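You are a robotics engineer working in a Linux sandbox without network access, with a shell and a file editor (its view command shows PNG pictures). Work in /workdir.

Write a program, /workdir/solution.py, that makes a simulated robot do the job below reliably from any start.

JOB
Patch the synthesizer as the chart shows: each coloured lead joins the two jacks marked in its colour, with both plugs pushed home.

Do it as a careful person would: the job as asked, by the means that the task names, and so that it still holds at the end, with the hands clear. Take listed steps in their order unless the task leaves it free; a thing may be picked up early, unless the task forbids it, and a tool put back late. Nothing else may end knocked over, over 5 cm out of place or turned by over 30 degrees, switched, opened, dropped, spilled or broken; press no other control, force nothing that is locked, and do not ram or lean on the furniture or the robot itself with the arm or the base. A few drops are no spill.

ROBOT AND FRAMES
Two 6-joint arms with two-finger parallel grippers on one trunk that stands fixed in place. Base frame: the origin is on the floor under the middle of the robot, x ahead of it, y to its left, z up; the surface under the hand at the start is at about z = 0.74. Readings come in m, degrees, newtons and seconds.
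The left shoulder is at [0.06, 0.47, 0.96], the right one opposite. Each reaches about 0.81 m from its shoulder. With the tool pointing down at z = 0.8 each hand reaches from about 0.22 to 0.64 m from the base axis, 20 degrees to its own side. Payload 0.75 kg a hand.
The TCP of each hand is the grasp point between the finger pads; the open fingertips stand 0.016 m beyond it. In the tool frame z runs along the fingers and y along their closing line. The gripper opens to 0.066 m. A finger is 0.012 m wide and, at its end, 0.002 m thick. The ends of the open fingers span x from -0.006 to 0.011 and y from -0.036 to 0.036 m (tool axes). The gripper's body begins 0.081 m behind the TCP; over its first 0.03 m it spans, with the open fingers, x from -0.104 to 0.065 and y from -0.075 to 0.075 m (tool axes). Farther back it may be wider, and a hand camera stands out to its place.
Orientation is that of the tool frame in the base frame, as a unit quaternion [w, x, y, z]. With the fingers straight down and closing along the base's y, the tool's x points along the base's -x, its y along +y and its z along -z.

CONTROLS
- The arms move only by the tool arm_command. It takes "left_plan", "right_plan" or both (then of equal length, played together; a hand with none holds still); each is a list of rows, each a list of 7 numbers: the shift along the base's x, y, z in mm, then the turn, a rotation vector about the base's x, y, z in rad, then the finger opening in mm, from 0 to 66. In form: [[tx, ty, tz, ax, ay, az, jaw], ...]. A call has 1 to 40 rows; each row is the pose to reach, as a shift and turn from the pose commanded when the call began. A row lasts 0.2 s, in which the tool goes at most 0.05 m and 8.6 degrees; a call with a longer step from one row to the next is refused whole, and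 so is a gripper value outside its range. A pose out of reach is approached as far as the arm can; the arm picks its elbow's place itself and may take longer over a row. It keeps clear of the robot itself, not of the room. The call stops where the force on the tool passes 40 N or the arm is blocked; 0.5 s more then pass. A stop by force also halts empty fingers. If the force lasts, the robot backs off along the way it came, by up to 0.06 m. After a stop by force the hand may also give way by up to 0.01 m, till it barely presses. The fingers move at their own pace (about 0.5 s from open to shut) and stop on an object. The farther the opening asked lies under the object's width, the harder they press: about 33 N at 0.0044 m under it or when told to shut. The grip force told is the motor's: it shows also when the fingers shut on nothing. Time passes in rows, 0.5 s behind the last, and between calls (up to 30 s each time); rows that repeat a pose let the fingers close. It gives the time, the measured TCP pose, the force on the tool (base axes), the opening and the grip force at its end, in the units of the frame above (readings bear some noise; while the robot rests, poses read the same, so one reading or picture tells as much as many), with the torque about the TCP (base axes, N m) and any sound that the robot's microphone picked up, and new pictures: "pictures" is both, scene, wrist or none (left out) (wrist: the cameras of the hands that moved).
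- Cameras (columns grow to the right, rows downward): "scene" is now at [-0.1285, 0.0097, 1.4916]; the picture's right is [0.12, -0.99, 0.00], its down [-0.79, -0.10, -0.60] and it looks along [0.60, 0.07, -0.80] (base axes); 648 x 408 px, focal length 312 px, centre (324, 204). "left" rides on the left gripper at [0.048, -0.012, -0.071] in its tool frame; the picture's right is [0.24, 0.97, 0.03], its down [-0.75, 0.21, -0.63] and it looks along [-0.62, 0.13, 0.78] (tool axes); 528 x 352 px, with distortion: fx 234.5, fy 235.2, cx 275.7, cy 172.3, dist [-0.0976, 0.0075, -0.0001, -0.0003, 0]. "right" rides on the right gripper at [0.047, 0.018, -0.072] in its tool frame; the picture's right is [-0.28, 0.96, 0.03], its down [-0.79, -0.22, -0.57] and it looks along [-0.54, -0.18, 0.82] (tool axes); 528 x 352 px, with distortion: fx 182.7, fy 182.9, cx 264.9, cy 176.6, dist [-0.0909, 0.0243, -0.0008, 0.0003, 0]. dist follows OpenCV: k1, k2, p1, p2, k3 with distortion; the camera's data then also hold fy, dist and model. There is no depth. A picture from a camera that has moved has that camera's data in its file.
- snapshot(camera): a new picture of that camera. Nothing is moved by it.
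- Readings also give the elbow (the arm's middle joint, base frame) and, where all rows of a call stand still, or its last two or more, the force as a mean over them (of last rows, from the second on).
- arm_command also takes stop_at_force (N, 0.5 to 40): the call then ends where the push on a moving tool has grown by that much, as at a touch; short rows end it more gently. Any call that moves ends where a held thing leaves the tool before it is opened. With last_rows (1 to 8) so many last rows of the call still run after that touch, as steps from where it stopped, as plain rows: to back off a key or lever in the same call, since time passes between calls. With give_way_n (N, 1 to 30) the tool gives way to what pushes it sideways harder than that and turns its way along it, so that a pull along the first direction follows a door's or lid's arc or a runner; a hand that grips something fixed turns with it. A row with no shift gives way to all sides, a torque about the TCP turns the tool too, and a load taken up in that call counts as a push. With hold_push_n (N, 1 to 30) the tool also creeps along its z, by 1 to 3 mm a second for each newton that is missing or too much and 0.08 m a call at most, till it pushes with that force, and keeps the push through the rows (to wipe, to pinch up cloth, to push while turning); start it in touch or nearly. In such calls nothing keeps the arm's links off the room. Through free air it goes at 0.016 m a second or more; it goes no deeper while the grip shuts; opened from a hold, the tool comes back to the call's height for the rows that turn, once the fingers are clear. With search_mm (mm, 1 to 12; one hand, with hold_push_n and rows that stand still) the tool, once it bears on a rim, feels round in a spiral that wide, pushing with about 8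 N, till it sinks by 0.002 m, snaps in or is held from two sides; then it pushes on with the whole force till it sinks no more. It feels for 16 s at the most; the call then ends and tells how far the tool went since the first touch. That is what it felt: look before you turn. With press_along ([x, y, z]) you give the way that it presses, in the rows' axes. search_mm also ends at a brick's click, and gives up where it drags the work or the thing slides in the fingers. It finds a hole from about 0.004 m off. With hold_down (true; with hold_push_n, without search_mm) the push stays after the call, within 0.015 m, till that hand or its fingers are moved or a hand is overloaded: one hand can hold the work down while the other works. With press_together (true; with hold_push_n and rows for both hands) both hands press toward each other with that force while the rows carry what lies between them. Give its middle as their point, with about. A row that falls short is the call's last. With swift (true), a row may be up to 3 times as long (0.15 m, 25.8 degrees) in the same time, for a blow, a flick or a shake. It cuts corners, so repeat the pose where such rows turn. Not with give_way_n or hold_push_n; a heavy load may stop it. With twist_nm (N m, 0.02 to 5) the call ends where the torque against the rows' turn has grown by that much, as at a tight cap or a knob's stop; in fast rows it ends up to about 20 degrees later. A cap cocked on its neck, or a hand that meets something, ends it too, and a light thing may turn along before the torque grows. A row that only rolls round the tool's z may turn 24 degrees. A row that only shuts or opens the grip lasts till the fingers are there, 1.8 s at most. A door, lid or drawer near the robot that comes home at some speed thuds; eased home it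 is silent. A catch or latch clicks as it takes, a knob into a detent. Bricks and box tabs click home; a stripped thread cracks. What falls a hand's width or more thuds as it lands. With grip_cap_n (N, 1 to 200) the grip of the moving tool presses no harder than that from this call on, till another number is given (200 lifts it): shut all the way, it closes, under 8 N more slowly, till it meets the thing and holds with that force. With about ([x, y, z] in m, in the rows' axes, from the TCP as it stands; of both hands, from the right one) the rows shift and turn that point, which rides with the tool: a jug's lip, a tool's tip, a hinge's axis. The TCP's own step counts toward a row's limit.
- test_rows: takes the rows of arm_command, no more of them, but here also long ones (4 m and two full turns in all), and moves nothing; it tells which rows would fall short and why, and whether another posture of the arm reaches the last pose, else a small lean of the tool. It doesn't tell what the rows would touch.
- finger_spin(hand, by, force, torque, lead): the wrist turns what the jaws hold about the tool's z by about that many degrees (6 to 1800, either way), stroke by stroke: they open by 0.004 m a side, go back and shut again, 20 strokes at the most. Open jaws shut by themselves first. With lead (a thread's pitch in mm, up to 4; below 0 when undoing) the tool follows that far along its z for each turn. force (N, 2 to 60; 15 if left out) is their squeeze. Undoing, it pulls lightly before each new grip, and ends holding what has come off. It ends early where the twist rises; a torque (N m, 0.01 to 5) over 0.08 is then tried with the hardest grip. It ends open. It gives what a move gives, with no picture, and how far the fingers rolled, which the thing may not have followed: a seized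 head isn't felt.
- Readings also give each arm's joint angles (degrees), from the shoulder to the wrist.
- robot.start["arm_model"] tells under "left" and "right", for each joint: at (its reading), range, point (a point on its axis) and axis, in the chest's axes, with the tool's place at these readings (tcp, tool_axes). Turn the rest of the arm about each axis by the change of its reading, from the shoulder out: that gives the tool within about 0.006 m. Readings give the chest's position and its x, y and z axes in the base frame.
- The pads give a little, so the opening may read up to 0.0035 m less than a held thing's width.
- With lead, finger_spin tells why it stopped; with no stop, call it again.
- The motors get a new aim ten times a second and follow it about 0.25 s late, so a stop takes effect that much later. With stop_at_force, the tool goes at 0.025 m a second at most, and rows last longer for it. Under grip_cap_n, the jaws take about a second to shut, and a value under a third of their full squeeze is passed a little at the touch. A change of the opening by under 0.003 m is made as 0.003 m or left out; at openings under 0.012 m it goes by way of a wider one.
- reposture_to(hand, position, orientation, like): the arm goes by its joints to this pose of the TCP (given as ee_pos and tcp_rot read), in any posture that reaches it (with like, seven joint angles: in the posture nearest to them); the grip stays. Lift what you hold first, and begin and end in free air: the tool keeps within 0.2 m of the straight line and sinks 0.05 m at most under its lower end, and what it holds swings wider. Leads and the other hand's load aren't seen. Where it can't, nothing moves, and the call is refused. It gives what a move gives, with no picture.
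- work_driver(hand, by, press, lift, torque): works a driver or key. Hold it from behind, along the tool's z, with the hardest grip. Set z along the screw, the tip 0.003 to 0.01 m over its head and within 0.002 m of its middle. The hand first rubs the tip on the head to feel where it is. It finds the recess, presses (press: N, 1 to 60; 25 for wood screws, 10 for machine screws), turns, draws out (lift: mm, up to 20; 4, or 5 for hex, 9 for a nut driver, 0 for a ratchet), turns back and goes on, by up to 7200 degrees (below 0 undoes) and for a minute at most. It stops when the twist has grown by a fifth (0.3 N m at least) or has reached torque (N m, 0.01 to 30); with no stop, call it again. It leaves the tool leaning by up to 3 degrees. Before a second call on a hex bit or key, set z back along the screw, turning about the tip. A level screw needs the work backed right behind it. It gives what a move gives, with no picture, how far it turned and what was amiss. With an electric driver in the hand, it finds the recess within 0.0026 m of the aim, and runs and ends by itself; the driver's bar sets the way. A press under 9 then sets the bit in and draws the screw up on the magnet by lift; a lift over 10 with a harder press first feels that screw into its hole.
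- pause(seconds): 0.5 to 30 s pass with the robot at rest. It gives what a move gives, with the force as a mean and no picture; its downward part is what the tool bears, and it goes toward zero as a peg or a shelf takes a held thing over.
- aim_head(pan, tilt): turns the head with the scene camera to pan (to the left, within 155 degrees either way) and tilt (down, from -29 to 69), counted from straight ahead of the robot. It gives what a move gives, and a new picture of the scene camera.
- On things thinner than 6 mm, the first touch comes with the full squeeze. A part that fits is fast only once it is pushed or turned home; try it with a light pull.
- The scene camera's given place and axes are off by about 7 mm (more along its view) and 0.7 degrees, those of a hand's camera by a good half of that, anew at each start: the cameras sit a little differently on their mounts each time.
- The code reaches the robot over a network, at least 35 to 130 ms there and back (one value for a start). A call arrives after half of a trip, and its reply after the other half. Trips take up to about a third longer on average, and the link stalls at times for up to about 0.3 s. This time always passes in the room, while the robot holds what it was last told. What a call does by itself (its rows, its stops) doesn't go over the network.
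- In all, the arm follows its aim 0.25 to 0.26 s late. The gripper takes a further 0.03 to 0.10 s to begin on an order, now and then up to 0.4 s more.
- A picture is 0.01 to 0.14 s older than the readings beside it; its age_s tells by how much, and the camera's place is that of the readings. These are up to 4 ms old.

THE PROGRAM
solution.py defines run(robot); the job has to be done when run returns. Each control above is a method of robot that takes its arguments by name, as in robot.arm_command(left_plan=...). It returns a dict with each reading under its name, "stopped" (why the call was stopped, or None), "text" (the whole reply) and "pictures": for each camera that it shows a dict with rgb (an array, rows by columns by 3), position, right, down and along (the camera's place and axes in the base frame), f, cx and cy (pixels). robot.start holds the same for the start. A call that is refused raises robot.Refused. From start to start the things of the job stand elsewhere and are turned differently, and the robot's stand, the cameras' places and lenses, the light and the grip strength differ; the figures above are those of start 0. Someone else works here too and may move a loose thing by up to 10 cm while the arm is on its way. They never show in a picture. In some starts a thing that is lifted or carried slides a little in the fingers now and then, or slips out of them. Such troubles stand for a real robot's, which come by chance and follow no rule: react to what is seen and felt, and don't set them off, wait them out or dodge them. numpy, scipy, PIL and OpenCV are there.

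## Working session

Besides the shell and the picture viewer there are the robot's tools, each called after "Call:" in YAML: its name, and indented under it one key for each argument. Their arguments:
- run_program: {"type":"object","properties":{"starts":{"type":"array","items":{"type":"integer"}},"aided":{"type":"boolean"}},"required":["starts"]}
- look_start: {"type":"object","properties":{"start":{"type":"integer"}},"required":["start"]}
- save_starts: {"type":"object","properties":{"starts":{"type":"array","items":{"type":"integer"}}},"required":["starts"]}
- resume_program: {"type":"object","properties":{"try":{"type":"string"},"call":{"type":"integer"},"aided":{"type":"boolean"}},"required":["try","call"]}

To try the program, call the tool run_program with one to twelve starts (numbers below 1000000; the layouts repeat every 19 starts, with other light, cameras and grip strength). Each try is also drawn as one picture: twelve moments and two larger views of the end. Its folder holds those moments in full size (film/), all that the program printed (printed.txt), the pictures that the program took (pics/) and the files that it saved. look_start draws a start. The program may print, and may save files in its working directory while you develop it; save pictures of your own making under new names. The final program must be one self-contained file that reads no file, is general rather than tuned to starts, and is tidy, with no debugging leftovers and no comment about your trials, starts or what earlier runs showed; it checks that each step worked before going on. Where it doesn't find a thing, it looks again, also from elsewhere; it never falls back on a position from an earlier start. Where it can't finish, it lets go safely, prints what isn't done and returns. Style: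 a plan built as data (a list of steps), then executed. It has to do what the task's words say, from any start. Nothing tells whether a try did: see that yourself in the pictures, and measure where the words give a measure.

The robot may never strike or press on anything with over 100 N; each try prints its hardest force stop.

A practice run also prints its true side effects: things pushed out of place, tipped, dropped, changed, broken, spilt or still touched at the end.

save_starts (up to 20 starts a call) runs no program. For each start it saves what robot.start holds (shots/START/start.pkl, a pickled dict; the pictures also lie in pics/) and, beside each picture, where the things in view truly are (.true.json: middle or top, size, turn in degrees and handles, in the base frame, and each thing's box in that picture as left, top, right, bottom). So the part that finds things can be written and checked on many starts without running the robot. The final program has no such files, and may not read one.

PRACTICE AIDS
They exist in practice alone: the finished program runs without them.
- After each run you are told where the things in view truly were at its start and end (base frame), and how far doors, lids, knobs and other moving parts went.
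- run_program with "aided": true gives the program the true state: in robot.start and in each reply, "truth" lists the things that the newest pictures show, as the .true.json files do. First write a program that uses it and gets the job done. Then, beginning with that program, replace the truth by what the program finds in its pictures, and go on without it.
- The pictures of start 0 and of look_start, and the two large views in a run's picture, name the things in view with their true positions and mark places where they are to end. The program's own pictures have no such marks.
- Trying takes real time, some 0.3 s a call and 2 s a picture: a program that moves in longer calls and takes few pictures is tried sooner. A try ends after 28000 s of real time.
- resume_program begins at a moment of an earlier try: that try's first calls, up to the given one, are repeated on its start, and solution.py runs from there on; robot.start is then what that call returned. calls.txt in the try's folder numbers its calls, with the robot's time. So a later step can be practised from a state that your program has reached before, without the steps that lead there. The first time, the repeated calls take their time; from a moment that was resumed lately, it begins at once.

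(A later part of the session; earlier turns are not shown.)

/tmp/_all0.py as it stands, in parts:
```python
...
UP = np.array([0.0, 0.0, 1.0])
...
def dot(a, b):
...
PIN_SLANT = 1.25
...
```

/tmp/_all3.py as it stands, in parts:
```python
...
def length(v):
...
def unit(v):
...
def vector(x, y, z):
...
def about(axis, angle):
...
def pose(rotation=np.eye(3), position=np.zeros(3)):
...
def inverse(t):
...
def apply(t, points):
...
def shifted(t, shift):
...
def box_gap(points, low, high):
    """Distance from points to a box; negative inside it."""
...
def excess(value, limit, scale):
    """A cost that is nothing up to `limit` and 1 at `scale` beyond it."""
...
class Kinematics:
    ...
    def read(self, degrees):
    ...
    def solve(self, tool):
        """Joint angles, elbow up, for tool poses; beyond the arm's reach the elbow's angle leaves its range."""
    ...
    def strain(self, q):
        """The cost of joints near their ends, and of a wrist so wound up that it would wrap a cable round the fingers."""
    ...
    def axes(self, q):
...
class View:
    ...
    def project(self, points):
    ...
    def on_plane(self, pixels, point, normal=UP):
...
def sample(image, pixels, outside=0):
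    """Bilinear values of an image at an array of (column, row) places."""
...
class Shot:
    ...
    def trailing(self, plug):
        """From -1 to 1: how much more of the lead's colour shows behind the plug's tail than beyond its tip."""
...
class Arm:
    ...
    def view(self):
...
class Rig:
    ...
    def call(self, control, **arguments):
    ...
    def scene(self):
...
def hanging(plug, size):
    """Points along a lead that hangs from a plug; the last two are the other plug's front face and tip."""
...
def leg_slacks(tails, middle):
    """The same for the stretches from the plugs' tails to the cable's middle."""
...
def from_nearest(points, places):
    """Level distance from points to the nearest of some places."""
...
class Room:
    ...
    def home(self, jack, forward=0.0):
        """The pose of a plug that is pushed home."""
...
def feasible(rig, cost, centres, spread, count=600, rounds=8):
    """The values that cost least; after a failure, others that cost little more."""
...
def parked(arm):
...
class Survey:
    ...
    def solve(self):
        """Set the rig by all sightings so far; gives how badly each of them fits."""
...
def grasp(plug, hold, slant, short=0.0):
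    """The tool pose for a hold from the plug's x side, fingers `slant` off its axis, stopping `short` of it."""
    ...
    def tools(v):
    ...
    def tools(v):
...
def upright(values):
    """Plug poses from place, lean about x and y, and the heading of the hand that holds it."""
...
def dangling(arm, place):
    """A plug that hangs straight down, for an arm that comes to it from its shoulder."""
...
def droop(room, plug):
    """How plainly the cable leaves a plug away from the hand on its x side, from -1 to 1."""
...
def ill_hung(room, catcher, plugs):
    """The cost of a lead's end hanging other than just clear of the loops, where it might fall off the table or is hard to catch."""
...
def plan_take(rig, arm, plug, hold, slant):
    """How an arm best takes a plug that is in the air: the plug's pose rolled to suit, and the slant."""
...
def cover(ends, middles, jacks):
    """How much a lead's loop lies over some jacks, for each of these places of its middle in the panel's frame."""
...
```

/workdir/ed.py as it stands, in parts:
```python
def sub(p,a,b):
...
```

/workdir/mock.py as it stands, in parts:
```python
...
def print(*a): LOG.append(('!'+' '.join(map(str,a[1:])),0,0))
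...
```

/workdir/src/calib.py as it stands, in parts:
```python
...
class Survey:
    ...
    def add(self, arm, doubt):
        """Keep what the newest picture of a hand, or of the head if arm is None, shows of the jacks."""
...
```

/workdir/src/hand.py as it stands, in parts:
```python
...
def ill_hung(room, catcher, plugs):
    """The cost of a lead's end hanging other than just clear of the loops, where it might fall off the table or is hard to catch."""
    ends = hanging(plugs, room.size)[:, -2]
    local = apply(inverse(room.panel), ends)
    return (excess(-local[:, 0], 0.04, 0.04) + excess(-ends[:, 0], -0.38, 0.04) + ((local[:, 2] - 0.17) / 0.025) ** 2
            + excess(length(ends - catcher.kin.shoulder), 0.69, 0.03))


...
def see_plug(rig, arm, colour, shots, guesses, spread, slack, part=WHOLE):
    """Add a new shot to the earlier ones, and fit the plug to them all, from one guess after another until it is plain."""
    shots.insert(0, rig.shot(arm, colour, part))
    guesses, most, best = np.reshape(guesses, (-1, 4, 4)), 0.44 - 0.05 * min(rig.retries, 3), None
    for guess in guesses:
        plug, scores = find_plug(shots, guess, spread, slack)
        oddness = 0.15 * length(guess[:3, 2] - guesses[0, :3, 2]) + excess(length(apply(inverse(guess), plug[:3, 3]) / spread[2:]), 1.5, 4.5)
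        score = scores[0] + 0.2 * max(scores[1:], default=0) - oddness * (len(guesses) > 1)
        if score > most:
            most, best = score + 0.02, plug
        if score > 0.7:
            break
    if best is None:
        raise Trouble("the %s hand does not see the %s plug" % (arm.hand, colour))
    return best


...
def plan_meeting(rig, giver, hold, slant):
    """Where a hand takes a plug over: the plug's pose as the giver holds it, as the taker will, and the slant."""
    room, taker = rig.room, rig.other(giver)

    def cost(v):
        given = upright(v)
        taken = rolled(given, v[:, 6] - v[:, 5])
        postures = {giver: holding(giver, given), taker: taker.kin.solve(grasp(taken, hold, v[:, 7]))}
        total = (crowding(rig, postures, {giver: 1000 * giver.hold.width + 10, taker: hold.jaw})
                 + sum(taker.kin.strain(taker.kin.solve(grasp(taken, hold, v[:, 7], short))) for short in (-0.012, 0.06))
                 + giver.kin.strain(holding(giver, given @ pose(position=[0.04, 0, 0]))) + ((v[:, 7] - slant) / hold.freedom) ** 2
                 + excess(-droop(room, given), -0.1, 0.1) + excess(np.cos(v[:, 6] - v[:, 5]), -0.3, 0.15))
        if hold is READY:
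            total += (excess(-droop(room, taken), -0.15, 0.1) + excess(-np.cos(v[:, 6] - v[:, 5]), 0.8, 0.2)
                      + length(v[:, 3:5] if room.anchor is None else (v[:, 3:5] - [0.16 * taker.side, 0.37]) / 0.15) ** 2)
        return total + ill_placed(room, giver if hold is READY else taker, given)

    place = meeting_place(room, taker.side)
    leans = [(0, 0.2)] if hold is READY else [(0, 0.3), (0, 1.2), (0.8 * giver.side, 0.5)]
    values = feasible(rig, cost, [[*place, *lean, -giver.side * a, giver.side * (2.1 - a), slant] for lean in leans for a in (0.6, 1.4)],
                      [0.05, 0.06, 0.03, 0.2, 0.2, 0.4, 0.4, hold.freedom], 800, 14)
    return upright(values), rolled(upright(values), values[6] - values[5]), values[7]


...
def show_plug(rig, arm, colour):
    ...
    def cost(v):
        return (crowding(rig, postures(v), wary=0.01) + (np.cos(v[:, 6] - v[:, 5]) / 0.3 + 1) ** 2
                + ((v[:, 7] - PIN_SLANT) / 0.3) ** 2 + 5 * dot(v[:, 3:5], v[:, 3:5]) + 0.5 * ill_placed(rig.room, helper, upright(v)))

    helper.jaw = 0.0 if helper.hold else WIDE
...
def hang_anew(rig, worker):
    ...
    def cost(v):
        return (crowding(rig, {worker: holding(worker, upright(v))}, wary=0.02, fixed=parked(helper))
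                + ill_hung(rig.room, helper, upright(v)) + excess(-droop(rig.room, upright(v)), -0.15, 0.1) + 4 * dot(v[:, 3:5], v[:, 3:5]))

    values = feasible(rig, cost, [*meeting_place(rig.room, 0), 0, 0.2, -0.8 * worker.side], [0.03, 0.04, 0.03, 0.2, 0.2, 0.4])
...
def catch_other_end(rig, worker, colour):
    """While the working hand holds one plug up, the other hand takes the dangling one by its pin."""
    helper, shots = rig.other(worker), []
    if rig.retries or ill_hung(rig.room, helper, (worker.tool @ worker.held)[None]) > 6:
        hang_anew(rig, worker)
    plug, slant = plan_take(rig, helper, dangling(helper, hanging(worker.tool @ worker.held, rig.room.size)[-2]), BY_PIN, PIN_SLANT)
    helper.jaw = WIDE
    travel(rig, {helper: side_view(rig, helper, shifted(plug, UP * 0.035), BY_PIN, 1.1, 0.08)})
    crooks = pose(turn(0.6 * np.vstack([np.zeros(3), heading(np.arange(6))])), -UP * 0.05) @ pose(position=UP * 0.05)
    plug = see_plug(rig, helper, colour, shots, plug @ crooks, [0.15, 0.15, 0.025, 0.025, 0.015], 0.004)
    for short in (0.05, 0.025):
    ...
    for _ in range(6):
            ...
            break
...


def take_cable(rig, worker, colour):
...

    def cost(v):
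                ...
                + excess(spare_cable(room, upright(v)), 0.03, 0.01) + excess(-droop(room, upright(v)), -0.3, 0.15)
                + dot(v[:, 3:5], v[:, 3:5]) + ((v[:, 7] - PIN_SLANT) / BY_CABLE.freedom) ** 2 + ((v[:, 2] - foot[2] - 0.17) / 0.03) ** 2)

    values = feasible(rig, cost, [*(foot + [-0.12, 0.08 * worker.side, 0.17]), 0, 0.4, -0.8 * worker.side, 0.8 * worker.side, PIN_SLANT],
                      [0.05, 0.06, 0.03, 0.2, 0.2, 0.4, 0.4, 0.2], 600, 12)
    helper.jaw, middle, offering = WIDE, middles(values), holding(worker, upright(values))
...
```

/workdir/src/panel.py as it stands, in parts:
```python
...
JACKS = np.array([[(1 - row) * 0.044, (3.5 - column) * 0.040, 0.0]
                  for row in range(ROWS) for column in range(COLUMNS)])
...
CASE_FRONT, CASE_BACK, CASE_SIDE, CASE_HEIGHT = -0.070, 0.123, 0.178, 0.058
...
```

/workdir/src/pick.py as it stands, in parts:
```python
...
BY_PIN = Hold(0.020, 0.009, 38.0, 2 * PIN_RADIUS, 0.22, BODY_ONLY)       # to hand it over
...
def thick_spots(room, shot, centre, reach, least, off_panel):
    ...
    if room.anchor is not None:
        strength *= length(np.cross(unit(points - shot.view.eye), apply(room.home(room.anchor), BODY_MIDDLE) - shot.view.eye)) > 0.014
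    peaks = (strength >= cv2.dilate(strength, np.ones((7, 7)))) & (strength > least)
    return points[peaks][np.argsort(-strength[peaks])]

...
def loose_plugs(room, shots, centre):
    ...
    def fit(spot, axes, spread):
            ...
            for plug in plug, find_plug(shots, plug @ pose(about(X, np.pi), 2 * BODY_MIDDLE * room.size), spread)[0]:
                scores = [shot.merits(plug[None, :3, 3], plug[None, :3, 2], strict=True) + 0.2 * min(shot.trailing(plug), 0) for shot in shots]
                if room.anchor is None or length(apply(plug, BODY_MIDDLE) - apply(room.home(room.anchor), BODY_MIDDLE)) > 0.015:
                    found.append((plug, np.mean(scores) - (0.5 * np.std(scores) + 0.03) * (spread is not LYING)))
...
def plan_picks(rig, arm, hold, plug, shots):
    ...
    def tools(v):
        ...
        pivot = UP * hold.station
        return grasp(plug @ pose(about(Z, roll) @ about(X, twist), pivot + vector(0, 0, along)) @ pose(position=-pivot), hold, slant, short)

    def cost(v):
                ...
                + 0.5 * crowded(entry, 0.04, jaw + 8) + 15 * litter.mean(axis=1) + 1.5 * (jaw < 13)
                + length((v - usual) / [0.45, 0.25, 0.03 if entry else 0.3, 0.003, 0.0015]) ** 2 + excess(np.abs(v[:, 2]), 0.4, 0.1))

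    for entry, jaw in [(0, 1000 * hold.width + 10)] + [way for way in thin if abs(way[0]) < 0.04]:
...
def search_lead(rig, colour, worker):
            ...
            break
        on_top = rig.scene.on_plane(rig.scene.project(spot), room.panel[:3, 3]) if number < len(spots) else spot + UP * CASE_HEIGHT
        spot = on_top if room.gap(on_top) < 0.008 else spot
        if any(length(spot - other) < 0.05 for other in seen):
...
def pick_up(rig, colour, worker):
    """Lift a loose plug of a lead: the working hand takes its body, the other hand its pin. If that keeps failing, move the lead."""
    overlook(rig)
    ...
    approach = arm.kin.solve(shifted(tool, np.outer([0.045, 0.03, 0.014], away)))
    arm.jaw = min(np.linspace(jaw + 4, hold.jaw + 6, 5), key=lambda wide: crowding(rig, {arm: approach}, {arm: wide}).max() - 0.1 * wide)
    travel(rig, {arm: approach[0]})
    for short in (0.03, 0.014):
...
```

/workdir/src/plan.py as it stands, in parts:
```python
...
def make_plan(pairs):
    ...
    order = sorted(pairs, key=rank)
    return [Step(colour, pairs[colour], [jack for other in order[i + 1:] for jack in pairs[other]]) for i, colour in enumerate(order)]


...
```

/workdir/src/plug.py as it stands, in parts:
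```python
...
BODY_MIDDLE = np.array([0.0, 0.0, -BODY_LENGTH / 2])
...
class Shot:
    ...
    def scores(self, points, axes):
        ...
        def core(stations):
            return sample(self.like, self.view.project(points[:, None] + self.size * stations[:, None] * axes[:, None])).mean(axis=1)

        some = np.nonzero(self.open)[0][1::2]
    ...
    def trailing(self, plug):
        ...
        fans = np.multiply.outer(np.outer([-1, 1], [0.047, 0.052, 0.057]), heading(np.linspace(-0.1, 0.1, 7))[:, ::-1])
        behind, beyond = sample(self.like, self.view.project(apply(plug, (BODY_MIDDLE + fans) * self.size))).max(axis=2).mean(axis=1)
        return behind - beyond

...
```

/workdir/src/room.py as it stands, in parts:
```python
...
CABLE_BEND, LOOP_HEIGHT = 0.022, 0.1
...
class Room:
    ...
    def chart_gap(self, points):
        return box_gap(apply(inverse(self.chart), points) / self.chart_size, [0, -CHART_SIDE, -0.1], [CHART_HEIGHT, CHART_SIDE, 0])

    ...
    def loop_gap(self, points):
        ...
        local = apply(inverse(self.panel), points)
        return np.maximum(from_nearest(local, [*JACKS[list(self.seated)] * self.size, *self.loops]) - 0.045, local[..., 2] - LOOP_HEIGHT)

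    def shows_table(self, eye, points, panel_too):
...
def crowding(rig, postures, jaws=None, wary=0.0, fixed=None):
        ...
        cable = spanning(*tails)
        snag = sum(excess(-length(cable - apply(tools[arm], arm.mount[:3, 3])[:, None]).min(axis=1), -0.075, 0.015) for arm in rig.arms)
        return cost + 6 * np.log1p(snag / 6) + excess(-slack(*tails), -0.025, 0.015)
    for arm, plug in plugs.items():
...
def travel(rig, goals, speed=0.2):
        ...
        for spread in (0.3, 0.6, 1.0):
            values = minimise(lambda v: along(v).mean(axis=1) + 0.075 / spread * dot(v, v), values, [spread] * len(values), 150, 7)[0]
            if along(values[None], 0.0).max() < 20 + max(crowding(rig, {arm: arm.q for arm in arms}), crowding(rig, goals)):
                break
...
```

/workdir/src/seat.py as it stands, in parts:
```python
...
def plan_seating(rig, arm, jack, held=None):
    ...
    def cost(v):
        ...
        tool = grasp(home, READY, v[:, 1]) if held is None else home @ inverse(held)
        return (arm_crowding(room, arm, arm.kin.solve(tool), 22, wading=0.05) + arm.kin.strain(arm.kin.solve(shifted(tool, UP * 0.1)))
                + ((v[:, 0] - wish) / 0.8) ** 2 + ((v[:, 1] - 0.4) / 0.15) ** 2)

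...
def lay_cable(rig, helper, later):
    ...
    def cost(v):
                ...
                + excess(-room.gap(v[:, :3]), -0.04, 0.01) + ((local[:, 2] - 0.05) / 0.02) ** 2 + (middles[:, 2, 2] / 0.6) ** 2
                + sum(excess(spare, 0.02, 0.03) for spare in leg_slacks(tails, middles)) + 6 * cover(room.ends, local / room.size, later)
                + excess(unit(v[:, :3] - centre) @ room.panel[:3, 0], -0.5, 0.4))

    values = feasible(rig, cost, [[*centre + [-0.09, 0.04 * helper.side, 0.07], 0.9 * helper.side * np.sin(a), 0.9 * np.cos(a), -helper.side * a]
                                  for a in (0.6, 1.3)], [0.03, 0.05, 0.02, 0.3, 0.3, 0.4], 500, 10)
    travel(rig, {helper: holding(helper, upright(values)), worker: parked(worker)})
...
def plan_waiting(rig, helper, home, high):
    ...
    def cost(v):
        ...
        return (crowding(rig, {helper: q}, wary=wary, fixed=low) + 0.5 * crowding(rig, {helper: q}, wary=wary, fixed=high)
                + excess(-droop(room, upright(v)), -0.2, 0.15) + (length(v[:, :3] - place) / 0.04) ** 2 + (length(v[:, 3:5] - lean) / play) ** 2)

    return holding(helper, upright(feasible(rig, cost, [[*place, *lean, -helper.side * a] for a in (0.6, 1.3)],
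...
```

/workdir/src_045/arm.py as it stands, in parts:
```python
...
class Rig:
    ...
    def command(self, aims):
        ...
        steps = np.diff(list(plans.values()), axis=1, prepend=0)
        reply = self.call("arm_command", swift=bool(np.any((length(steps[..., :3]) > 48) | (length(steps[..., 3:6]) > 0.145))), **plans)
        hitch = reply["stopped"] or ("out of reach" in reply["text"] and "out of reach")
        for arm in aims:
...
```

```bash
cd /workdir && python - <<'E'
from ed import *
sub('arm','''        reply = self.call("arm_command", swift=bool(np.any((length(steps[..., :3]) > 48) | (length(steps[..., 3:6]) > 0.145))), **plans)
''','''        swift = bool(np.any((length(steps[..., :3]) > 48) | (length(steps[..., 3:6]) > 0.145)))
        reply = self.call("arm_command", swift=swift, **plans)
''')
sub('hand','''        oddness = 0.15 * length(guess[:3, 2] - guesses[0, :3, 2]) + excess(length(apply(inverse(guess), plug[:3, 3]) / spread[2:]), 1.5, 4.5)
''','''        astray = length(apply(inverse(guess), plug[:3, 3]) / spread[2:])
        oddness = 0.15 * length(guess[:3, 2] - guesses[0, :3, 2]) + excess(astray, 1.5, 4.5)
''')
sub('hand','''    values = feasible(rig, cost, [[*place, *lean, -giver.side * a, giver.side * (2.1 - a), slant] for lean in leans for a in (0.6, 1.4)],
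                      [0.05,''','''    guesses = [[*place, *lean, -giver.side * a, giver.side * (2.1 - a), slant] for lean in leans for a in (0.6, 1.4)]
    values = feasible(rig, cost, guesses, [0.05,''')
sub('hand','''wary=0.02, fixed=parked(helper))
                + ill_hung(rig.room, helper, upright(v)) + excess(-droop(rig.room, upright(v)), -0.15, 0.1) + 4 * dot(v[:, 3:5], v[:, 3:5]))''',
'''wary=0.02, fixed=parked(helper))
                + ill_hung(rig.room, helper, upright(v)) + excess(-droop(rig.room, upright(v)), -0.15, 0.1)
                + 4 * dot(v[:, 3:5], v[:, 3:5]))''')
sub('hand','''BY_CABLE.freedom) ** 2 + ((v[:, 2] - foot[2]''','''BY_CABLE.freedom) ** 2
                + ((v[:, 2] - foot[2]''')
sub('hand','''    values = feasible(rig, cost, [*(foot + [-0.12, 0.08 * worker.side, 0.17]), 0, 0.4, -0.8 * worker.side, 0.8 * worker.side, PIN_SLANT],
                      [0.05,''','''    guess = [*foot + [-0.12, 0.08 * worker.side, 0.17], 0, 0.4, -0.8 * worker.side, 0.8 * worker.side, PIN_SLANT]
    values = feasible(rig, cost, guess, [0.05,''')
sub('hand','''    """The cost of a lead's end hanging other than just clear of the loops, where it might fall off the table or is hard to catch."""''',
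'''    """The cost of a lead's end not hanging just above the loops, over the table and where it is easy to catch."""''')
sub('hand','''5 * dot(v[:, 3:5], v[:, 3:5]) + 0.5 * ill_placed''','''5 * dot(v[:, 3:5], v[:, 3:5])
                + 0.5 * ill_placed''')
sub('hand','''    plug, slant = plan_take(rig, helper, dangling(helper, hanging(worker.tool @ worker.held, rig.room.size)[-2]), BY_PIN, PIN_SLANT)
''','''    plug = dangling(helper, hanging(worker.tool @ worker.held, rig.room.size)[-2])
    plug, slant = plan_take(rig, helper, plug, BY_PIN, PIN_SLANT)
''')
sub('pick','''0.2 * min(shot.trailing(plug), 0) for shot in shots]''','''0.2 * min(shot.trailing(plug), 0)
                          for shot in shots]''')
sub('pick','''        return grasp(plug @ pose(about(Z, roll) @ about(X, twist), pivot + vector(0, 0, along)) @ pose(position=-pivot), hold, slant, short)
''','''        change = pose(about(Z, roll) @ about(X, twist), pivot + vector(0, 0, along)) @ pose(position=-pivot)
        return grasp(plug @ change, hold, slant, short)
''')
sub('pick','''hold.jaw + 6, 5), key=lambda''','''hold.jaw + 6, 5),
                  key=lambda''')
sub('pick','''        strength *= length(np.cross(unit(points - shot.view.eye), apply(room.home(room.anchor), BODY_MIDDLE) - shot.view.eye)) > 0.014
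''','''        seated = apply(room.home(room.anchor), BODY_MIDDLE)
        strength *= length(np.cross(unit(points - shot.view.eye), seated - shot.view.eye)) > 0.014
''')
sub('pick','''0.003, 0.0015]) ** 2 + excess''','''0.003, 0.0015]) ** 2
                + excess''')
sub('pick','''        on_top = rig.scene.on_plane(rig.scene.project(spot), room.panel[:3, 3]) if number < len(spots) else spot + UP * CASE_HEIGHT
''','''        on_top = (rig.scene.on_plane(rig.scene.project(spot), room.panel[:3, 3]) if number < len(spots)
                  else spot + UP * CASE_HEIGHT)
''')
sub('pick','''"""Lift a loose plug of a lead: the working hand takes its body, the other hand its pin. If that keeps failing, move the lead."""''',
'''"""Lift a loose plug of a lead: the worker takes its body, the helper its pin. If that keeps failing, move the lead."""''')
sub('plan','''for jack in pairs[other]]) for i, colour''','''for jack in pairs[other]])
            for i, colour''')
sub('plug','''            return sample(self.like, self.view.project(points[:, None] + self.size * stations[:, None] * axes[:, None])).mean(axis=1)
''','''            places = points[:, None] + self.size * stations[:, None] * axes[:, None]
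            return sample(self.like, self.view.project(places)).mean(axis=1)
''')
sub('plug','''        behind, beyond = sample(self.like, self.view.project(apply(plug, (BODY_MIDDLE + fans) * self.size))).max(axis=2).mean(axis=1)
''','''        places = apply(plug, (BODY_MIDDLE + fans) * self.size)
        behind, beyond = sample(self.like, self.view.project(places)).max(axis=2).mean(axis=1)
''')
sub('room','''        return np.maximum(from_nearest(local, [*JACKS[list(self.seated)] * self.size, *self.loops]) - 0.045, local[..., 2] - LOOP_HEIGHT)
''','''        beside = from_nearest(local, [*JACKS[list(self.seated)] * self.size, *self.loops])
        return np.maximum(beside - 0.045, local[..., 2] - LOOP_HEIGHT)
''')
sub('room','''        snag = sum(excess(-length(cable - apply(tools[arm], arm.mount[:3, 3])[:, None]).min(axis=1), -0.075, 0.015) for arm in rig.arms)
''','''        cameras = [apply(tools[arm], arm.mount[:3, 3]) for arm in rig.arms]
        snag = sum(excess(-length(cable - camera[:, None]).min(axis=1), -0.075, 0.015) for camera in cameras)
''')
sub('room','''        return box_gap(apply(inverse(self.chart), points) / self.chart_size, [0,''','''        local = apply(inverse(self.chart), points) / self.chart_size
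        return box_gap(local, [0,''')
sub('room','''dot(v, v), values, [spread] * len(values), 150, 7)[0]''','''dot(v, v),
                              values, [spread] * len(values), 150, 7)[0]''')
sub('seat','''for spare in leg_slacks(tails, middles)) + 6 * cover(room.ends, local / room.size, later)
                + excess(unit(v[:, :3] - centre) @ room.panel[:3, 0], -0.5, 0.4))''','''for spare in leg_slacks(tails, middles))
                + 6 * cover(room.ends, local / room.size, later) + excess(unit(v[:, :3] - centre) @ room.panel[:3, 0], -0.5, 0.4))''')
sub('seat','''    values = feasible(rig, cost, [[*centre + [-0.09, 0.04 * helper.side, 0.07], 0.9 * helper.side * np.sin(a), 0.9 * np.cos(a), -helper.side * a]
                                  for a in (0.6, 1.3)], [0.03,''','''    guesses = [[*centre + [-0.09, 0.04 * helper.side, 0.07], 0.9 * helper.side * np.sin(a), 0.9 * np.cos(a), -helper.side * a]
               for a in (0.6, 1.3)]
    values = feasible(rig, cost, guesses, [0.03,''')
sub('seat','''/ 0.04) ** 2 + (length(v[:, 3:5] - lean) / play) ** 2)''','''/ 0.04) ** 2
                + (length(v[:, 3:5] - lean) / play) ** 2)''')
sub('seat','''22, wading=0.05) + arm.kin.strain(arm.kin.solve(shifted(tool, UP * 0.1)))
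                + ((v[:, 0] - wish) / 0.8) ** 2 + ((v[:, 1] - 0.4) / 0.15) ** 2)''','''22, wading=0.05) + ((v[:, 0] - wish) / 0.8) ** 2
                + arm.kin.strain(arm.kin.solve(shifted(tool, UP * 0.1))) + ((v[:, 1] - 0.4) / 0.15) ** 2)''')
E
cat > lint.py <<'E'
import ast,builtins,symtable
src=''.join(open(f'/workdir/src/{m}.py').read() for m in open('/workdir/src/ORDER').read().split())
st=symtable.symtable(src,'s','exec')
G={s.get_name() for s in st.get_symbols() if s.is_assigned() or s.is_imported() or s.is_namespace()}
used=set()
def walk(t):
    for s in t.get_symbols():
        if s.is_global() and s.is_referenced():
            used.add(s.get_name())
            if s.get_name() not in G and not hasattr(builtins,s.get_name()): print('undefined',t.get_name(),s.get_name())
    for c in t.get_children(): walk(c)
walk(st)
T=ast.parse(src)
attrs={n.attr for n in ast.walk(T) if isinstance(n,ast.Attribute) and isinstance(n.ctx,ast.Load)}
names={n.id for n in ast.walk(T) if isinstance(n,ast.Name) and isinstance(n.ctx,ast.Load)}
for f in ast.walk(T):
    if isinstance(f,ast.FunctionDef):
        L={n.id for n in ast.walk(f) if isinstance(n,ast.Name) and isinstance(n.ctx,ast.Load)}
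        S={n.id for n in ast.walk(f) if isinstance(n,ast.Name) and isinstance(n.ctx,ast.Store)}|{a.arg for a in f.args.args}
        if S-L-{'_'}: print('unused in',f.name,S-L-{'_'})
        if S&G: print('shadows in',f.name,S&G)
        if f.name not in attrs|names and f.name not in('__init__','run'): print('unused def',f.name)
print('unused globals',G-names-{'run'},'attrs',{n.attr for n in ast.walk(T) if isinstance(n,ast.Attribute) and isinstance(n.ctx,ast.Store)}-attrs,'lines',src.count('\n'),'longest',max(map(len,src.split('\n'))))
E
python lint.py; sed -n 1,200p mock.py | head -50
```

```text
shadows in vector {'x', 'y'}
shadows in frame {'x'}
shadows in panel_shade {'y', 'x'}
shadows in find_chart {'x'}
shadows in refine_plug {'slack'}
shadows in find_plug {'slack'}
shadows in trace_cable {'side'}
shadows in finger_balls {'x'}
shadows in survey_room {'y', 'x'}
shadows in search_lead {'y', 'x'}
shadows in meeting_place {'side'}
shadows in see_plug {'slack'}
shadows in bend {'y', 'x'}
shadows in project {'y', 'x'}
shadows in rays {'y', 'x'}
shadows in standing {'x', 'y'}
shadows in match {'x'}
shadows in cost {'side'}
unused globals set() attrs set() lines 2340 longest 133
import os; os.environ['OPENBLAS_NUM_THREADS']='1'
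from dev import *; loadall(); import time
WK=[0];G=globals();LOG=[];POSES={}
def _caller(d=2):
    f=sys._getframe(d)
    while f.f_code.co_name in("feasible","<lambda>","<genexpr>","go","<listcomp>"): f=f.f_back
    return f.f_code.co_name
_min=minimise
def minimise(*a,**k):
    r=_min(*a,**k);LOG.append((_caller(),r[1],r[0]));return r
LOW={}
def _act():
    f=sys._getframe();o='?'
    while f.f_back:
        if f.f_code.co_name in ACT: o=ACT[f.f_code.co_name]
        f=f.f_back
    return o
ACT=dict(hand_over='H',catch_other_end='C',plug_in='I',take_cable='T',lay_cable='L')
def _move(rig,paths,*a,**k):
    for arm,p in paths.items():
        P,R,_=arm_balls(arm,np.array(p),arm.jaw,False);P,R=P[:,R>.019],R[R>.019];room=rig.room;loc=apply(inverse(room.panel),P)
        old=[JACKS[j]*room.size for j,c in room.seated.items() if c!=room.lead]+room.loops
        h=np.where(from_nearest(loc,old)-R<.035,loc[...,2]-R,9).min();key=_act()+'12'[len(room.ends)>0]+'hw'[arm is WK[0]]
        LOW[key]=min(LOW.get(key,9),h)
    for arm,p in paths.items():
        w=np.degrees(abs((np.array(p[-1])-arm.q)[3::2].sum()))
        if arm.hold and w>130: LOG.append(("!tw%.0f%s"%(w,sys._getframe(2).f_code.co_name[:4]),0,0))
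    for arm,p in paths.items(): arm.reading=np.array(p[-1])-arm.offset;arm.opening=arm.opening if arm.hold else arm.jaw/1000
Rig.move=_move;Rig.call=lambda *a,**k:{};Rig.check_holds=lambda s:0;Rig.fix_aim=lambda s,a:0
def _grip(rig,arm,jaw): arm.jaw=float(jaw);arm.opening=jaw/1000
Rig.grip=_grip
class S: pass
def _shot(rig,arm,*a,**k): s=S();s.view=arm.view;return s
Rig.shot=_shot
def close_on(rig,arm,hold,plug,*a): arm.jaw=0.;arm.opening=hold.width-.001;arm.hold,arm.held=hold,centred(inverse(arm.tool)@plug,hold)
def see_plug(rig,arm,colour,shots,g,spread,*a): return varied_pose(np.reshape(g,(-1,4,4))[0],DICE.normal(size=5)*np.array(spread)*.4)
def see_slant(*a): pass
def track_panel(*a): pass
def watch_swing(rig,arm,c,p): return p,0
def trace_cable(s,p,way): return p+way*DICE.uniform(-.03,.03)+np.linspace(-1,1,11)[:,None]*way*DICE.normal()*.005,.8
def withdraw(rig,arm,n):
    for _ in range(n): rig.move({arm:[nearby(rig,arm,shifted(arm.tool,0.028*unit(UP-arm.tool[:3,2]*LEVEL*0.8)),0.003)]})
def pick_up(rig,colour,worker):
    rig.move({a:[parked(a)] for a in rig.arms});h=rig.other(worker)
    t=pose(leaning(-.3*h.side,.4),[.42,.36*h.side,1.13]);rig.move({h:[h.kin.solve(t)]})
    close_on(rig,h,BY_PIN,t@inverse(grasp(pose(),BY_PIN,1.4)))
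Seating.take_aim=lambda s:(s.rig.go(s.arm,s.over(.04),s.over(-s.pin)),POSES.__setitem__((s.colour,s.rig.room.anchor is not None),([a.tool for a in s.rig.arms],s.home)),True)[-1];Seating.find_hole=lambda s:True;Seating.push_home=lambda s,e:True
def print(*a): LOG.append(('!'+' '.join(map(str,a[1:])),0,0))
import builtins
def rigs():
```

```bash
cd /workdir && python - <<'E'
import re
for mod,fs in (('plug',['refine_plug','find_plug']),('hand',['see_plug'])):
    p=f'src/{mod}.py';s=open(p).read()
    for f in fs:
        m=re.search(r'^def %s\(.*?(?=^def |\Z)'%f,s,re.S|re.M)
        s=s.replace(m.group(0),re.sub(r'\bslack\b','drift',m.group(0)))
    open(p,'w').write(s)
E
sed -i 's/Seating.push_home=lambda s,e:True/Seating.push_home=lambda s:True/' mock.py; python lint.py | grep -v "'x'\|side"; time python mock.py 25 3 2>&1 | tail -12 | cut -c1-200; LIMIT=40 python build.py full; rm -rf src_046; cp -r src src_046
```

```text
unused globals set() attrs set() lines 2340 longest 133
layout 3 [0.49 0.02 0.81] -14
   whi r  | lay 9@200 h5 z0.3 | 
   pin r C1h=9 L2h=10 | lay 9@217 h5 z0.7 | 
   pur r L2h=10 | lay 9@223 h7 z0.5 | 
   blu l  | lay 9@231 h6 z0.3 | 
   tea l C1h=5 | lay 10@202 h5 z0.2 | 
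   gre l  | lay 8@238 h7 z0.2 | 
   ora l C1h=10 L2h=10 | lay 8@213 h7 z0.4 | 
   yel l C1h=7 L2h=10 | lay 10@207 h7 z0.5 | 
   red l L2h=9 | lay 9@223 h7 z0.5 | 
   cpu 48
real	0m48.953s
user	0m47.480s
sys	0m1.355s
```

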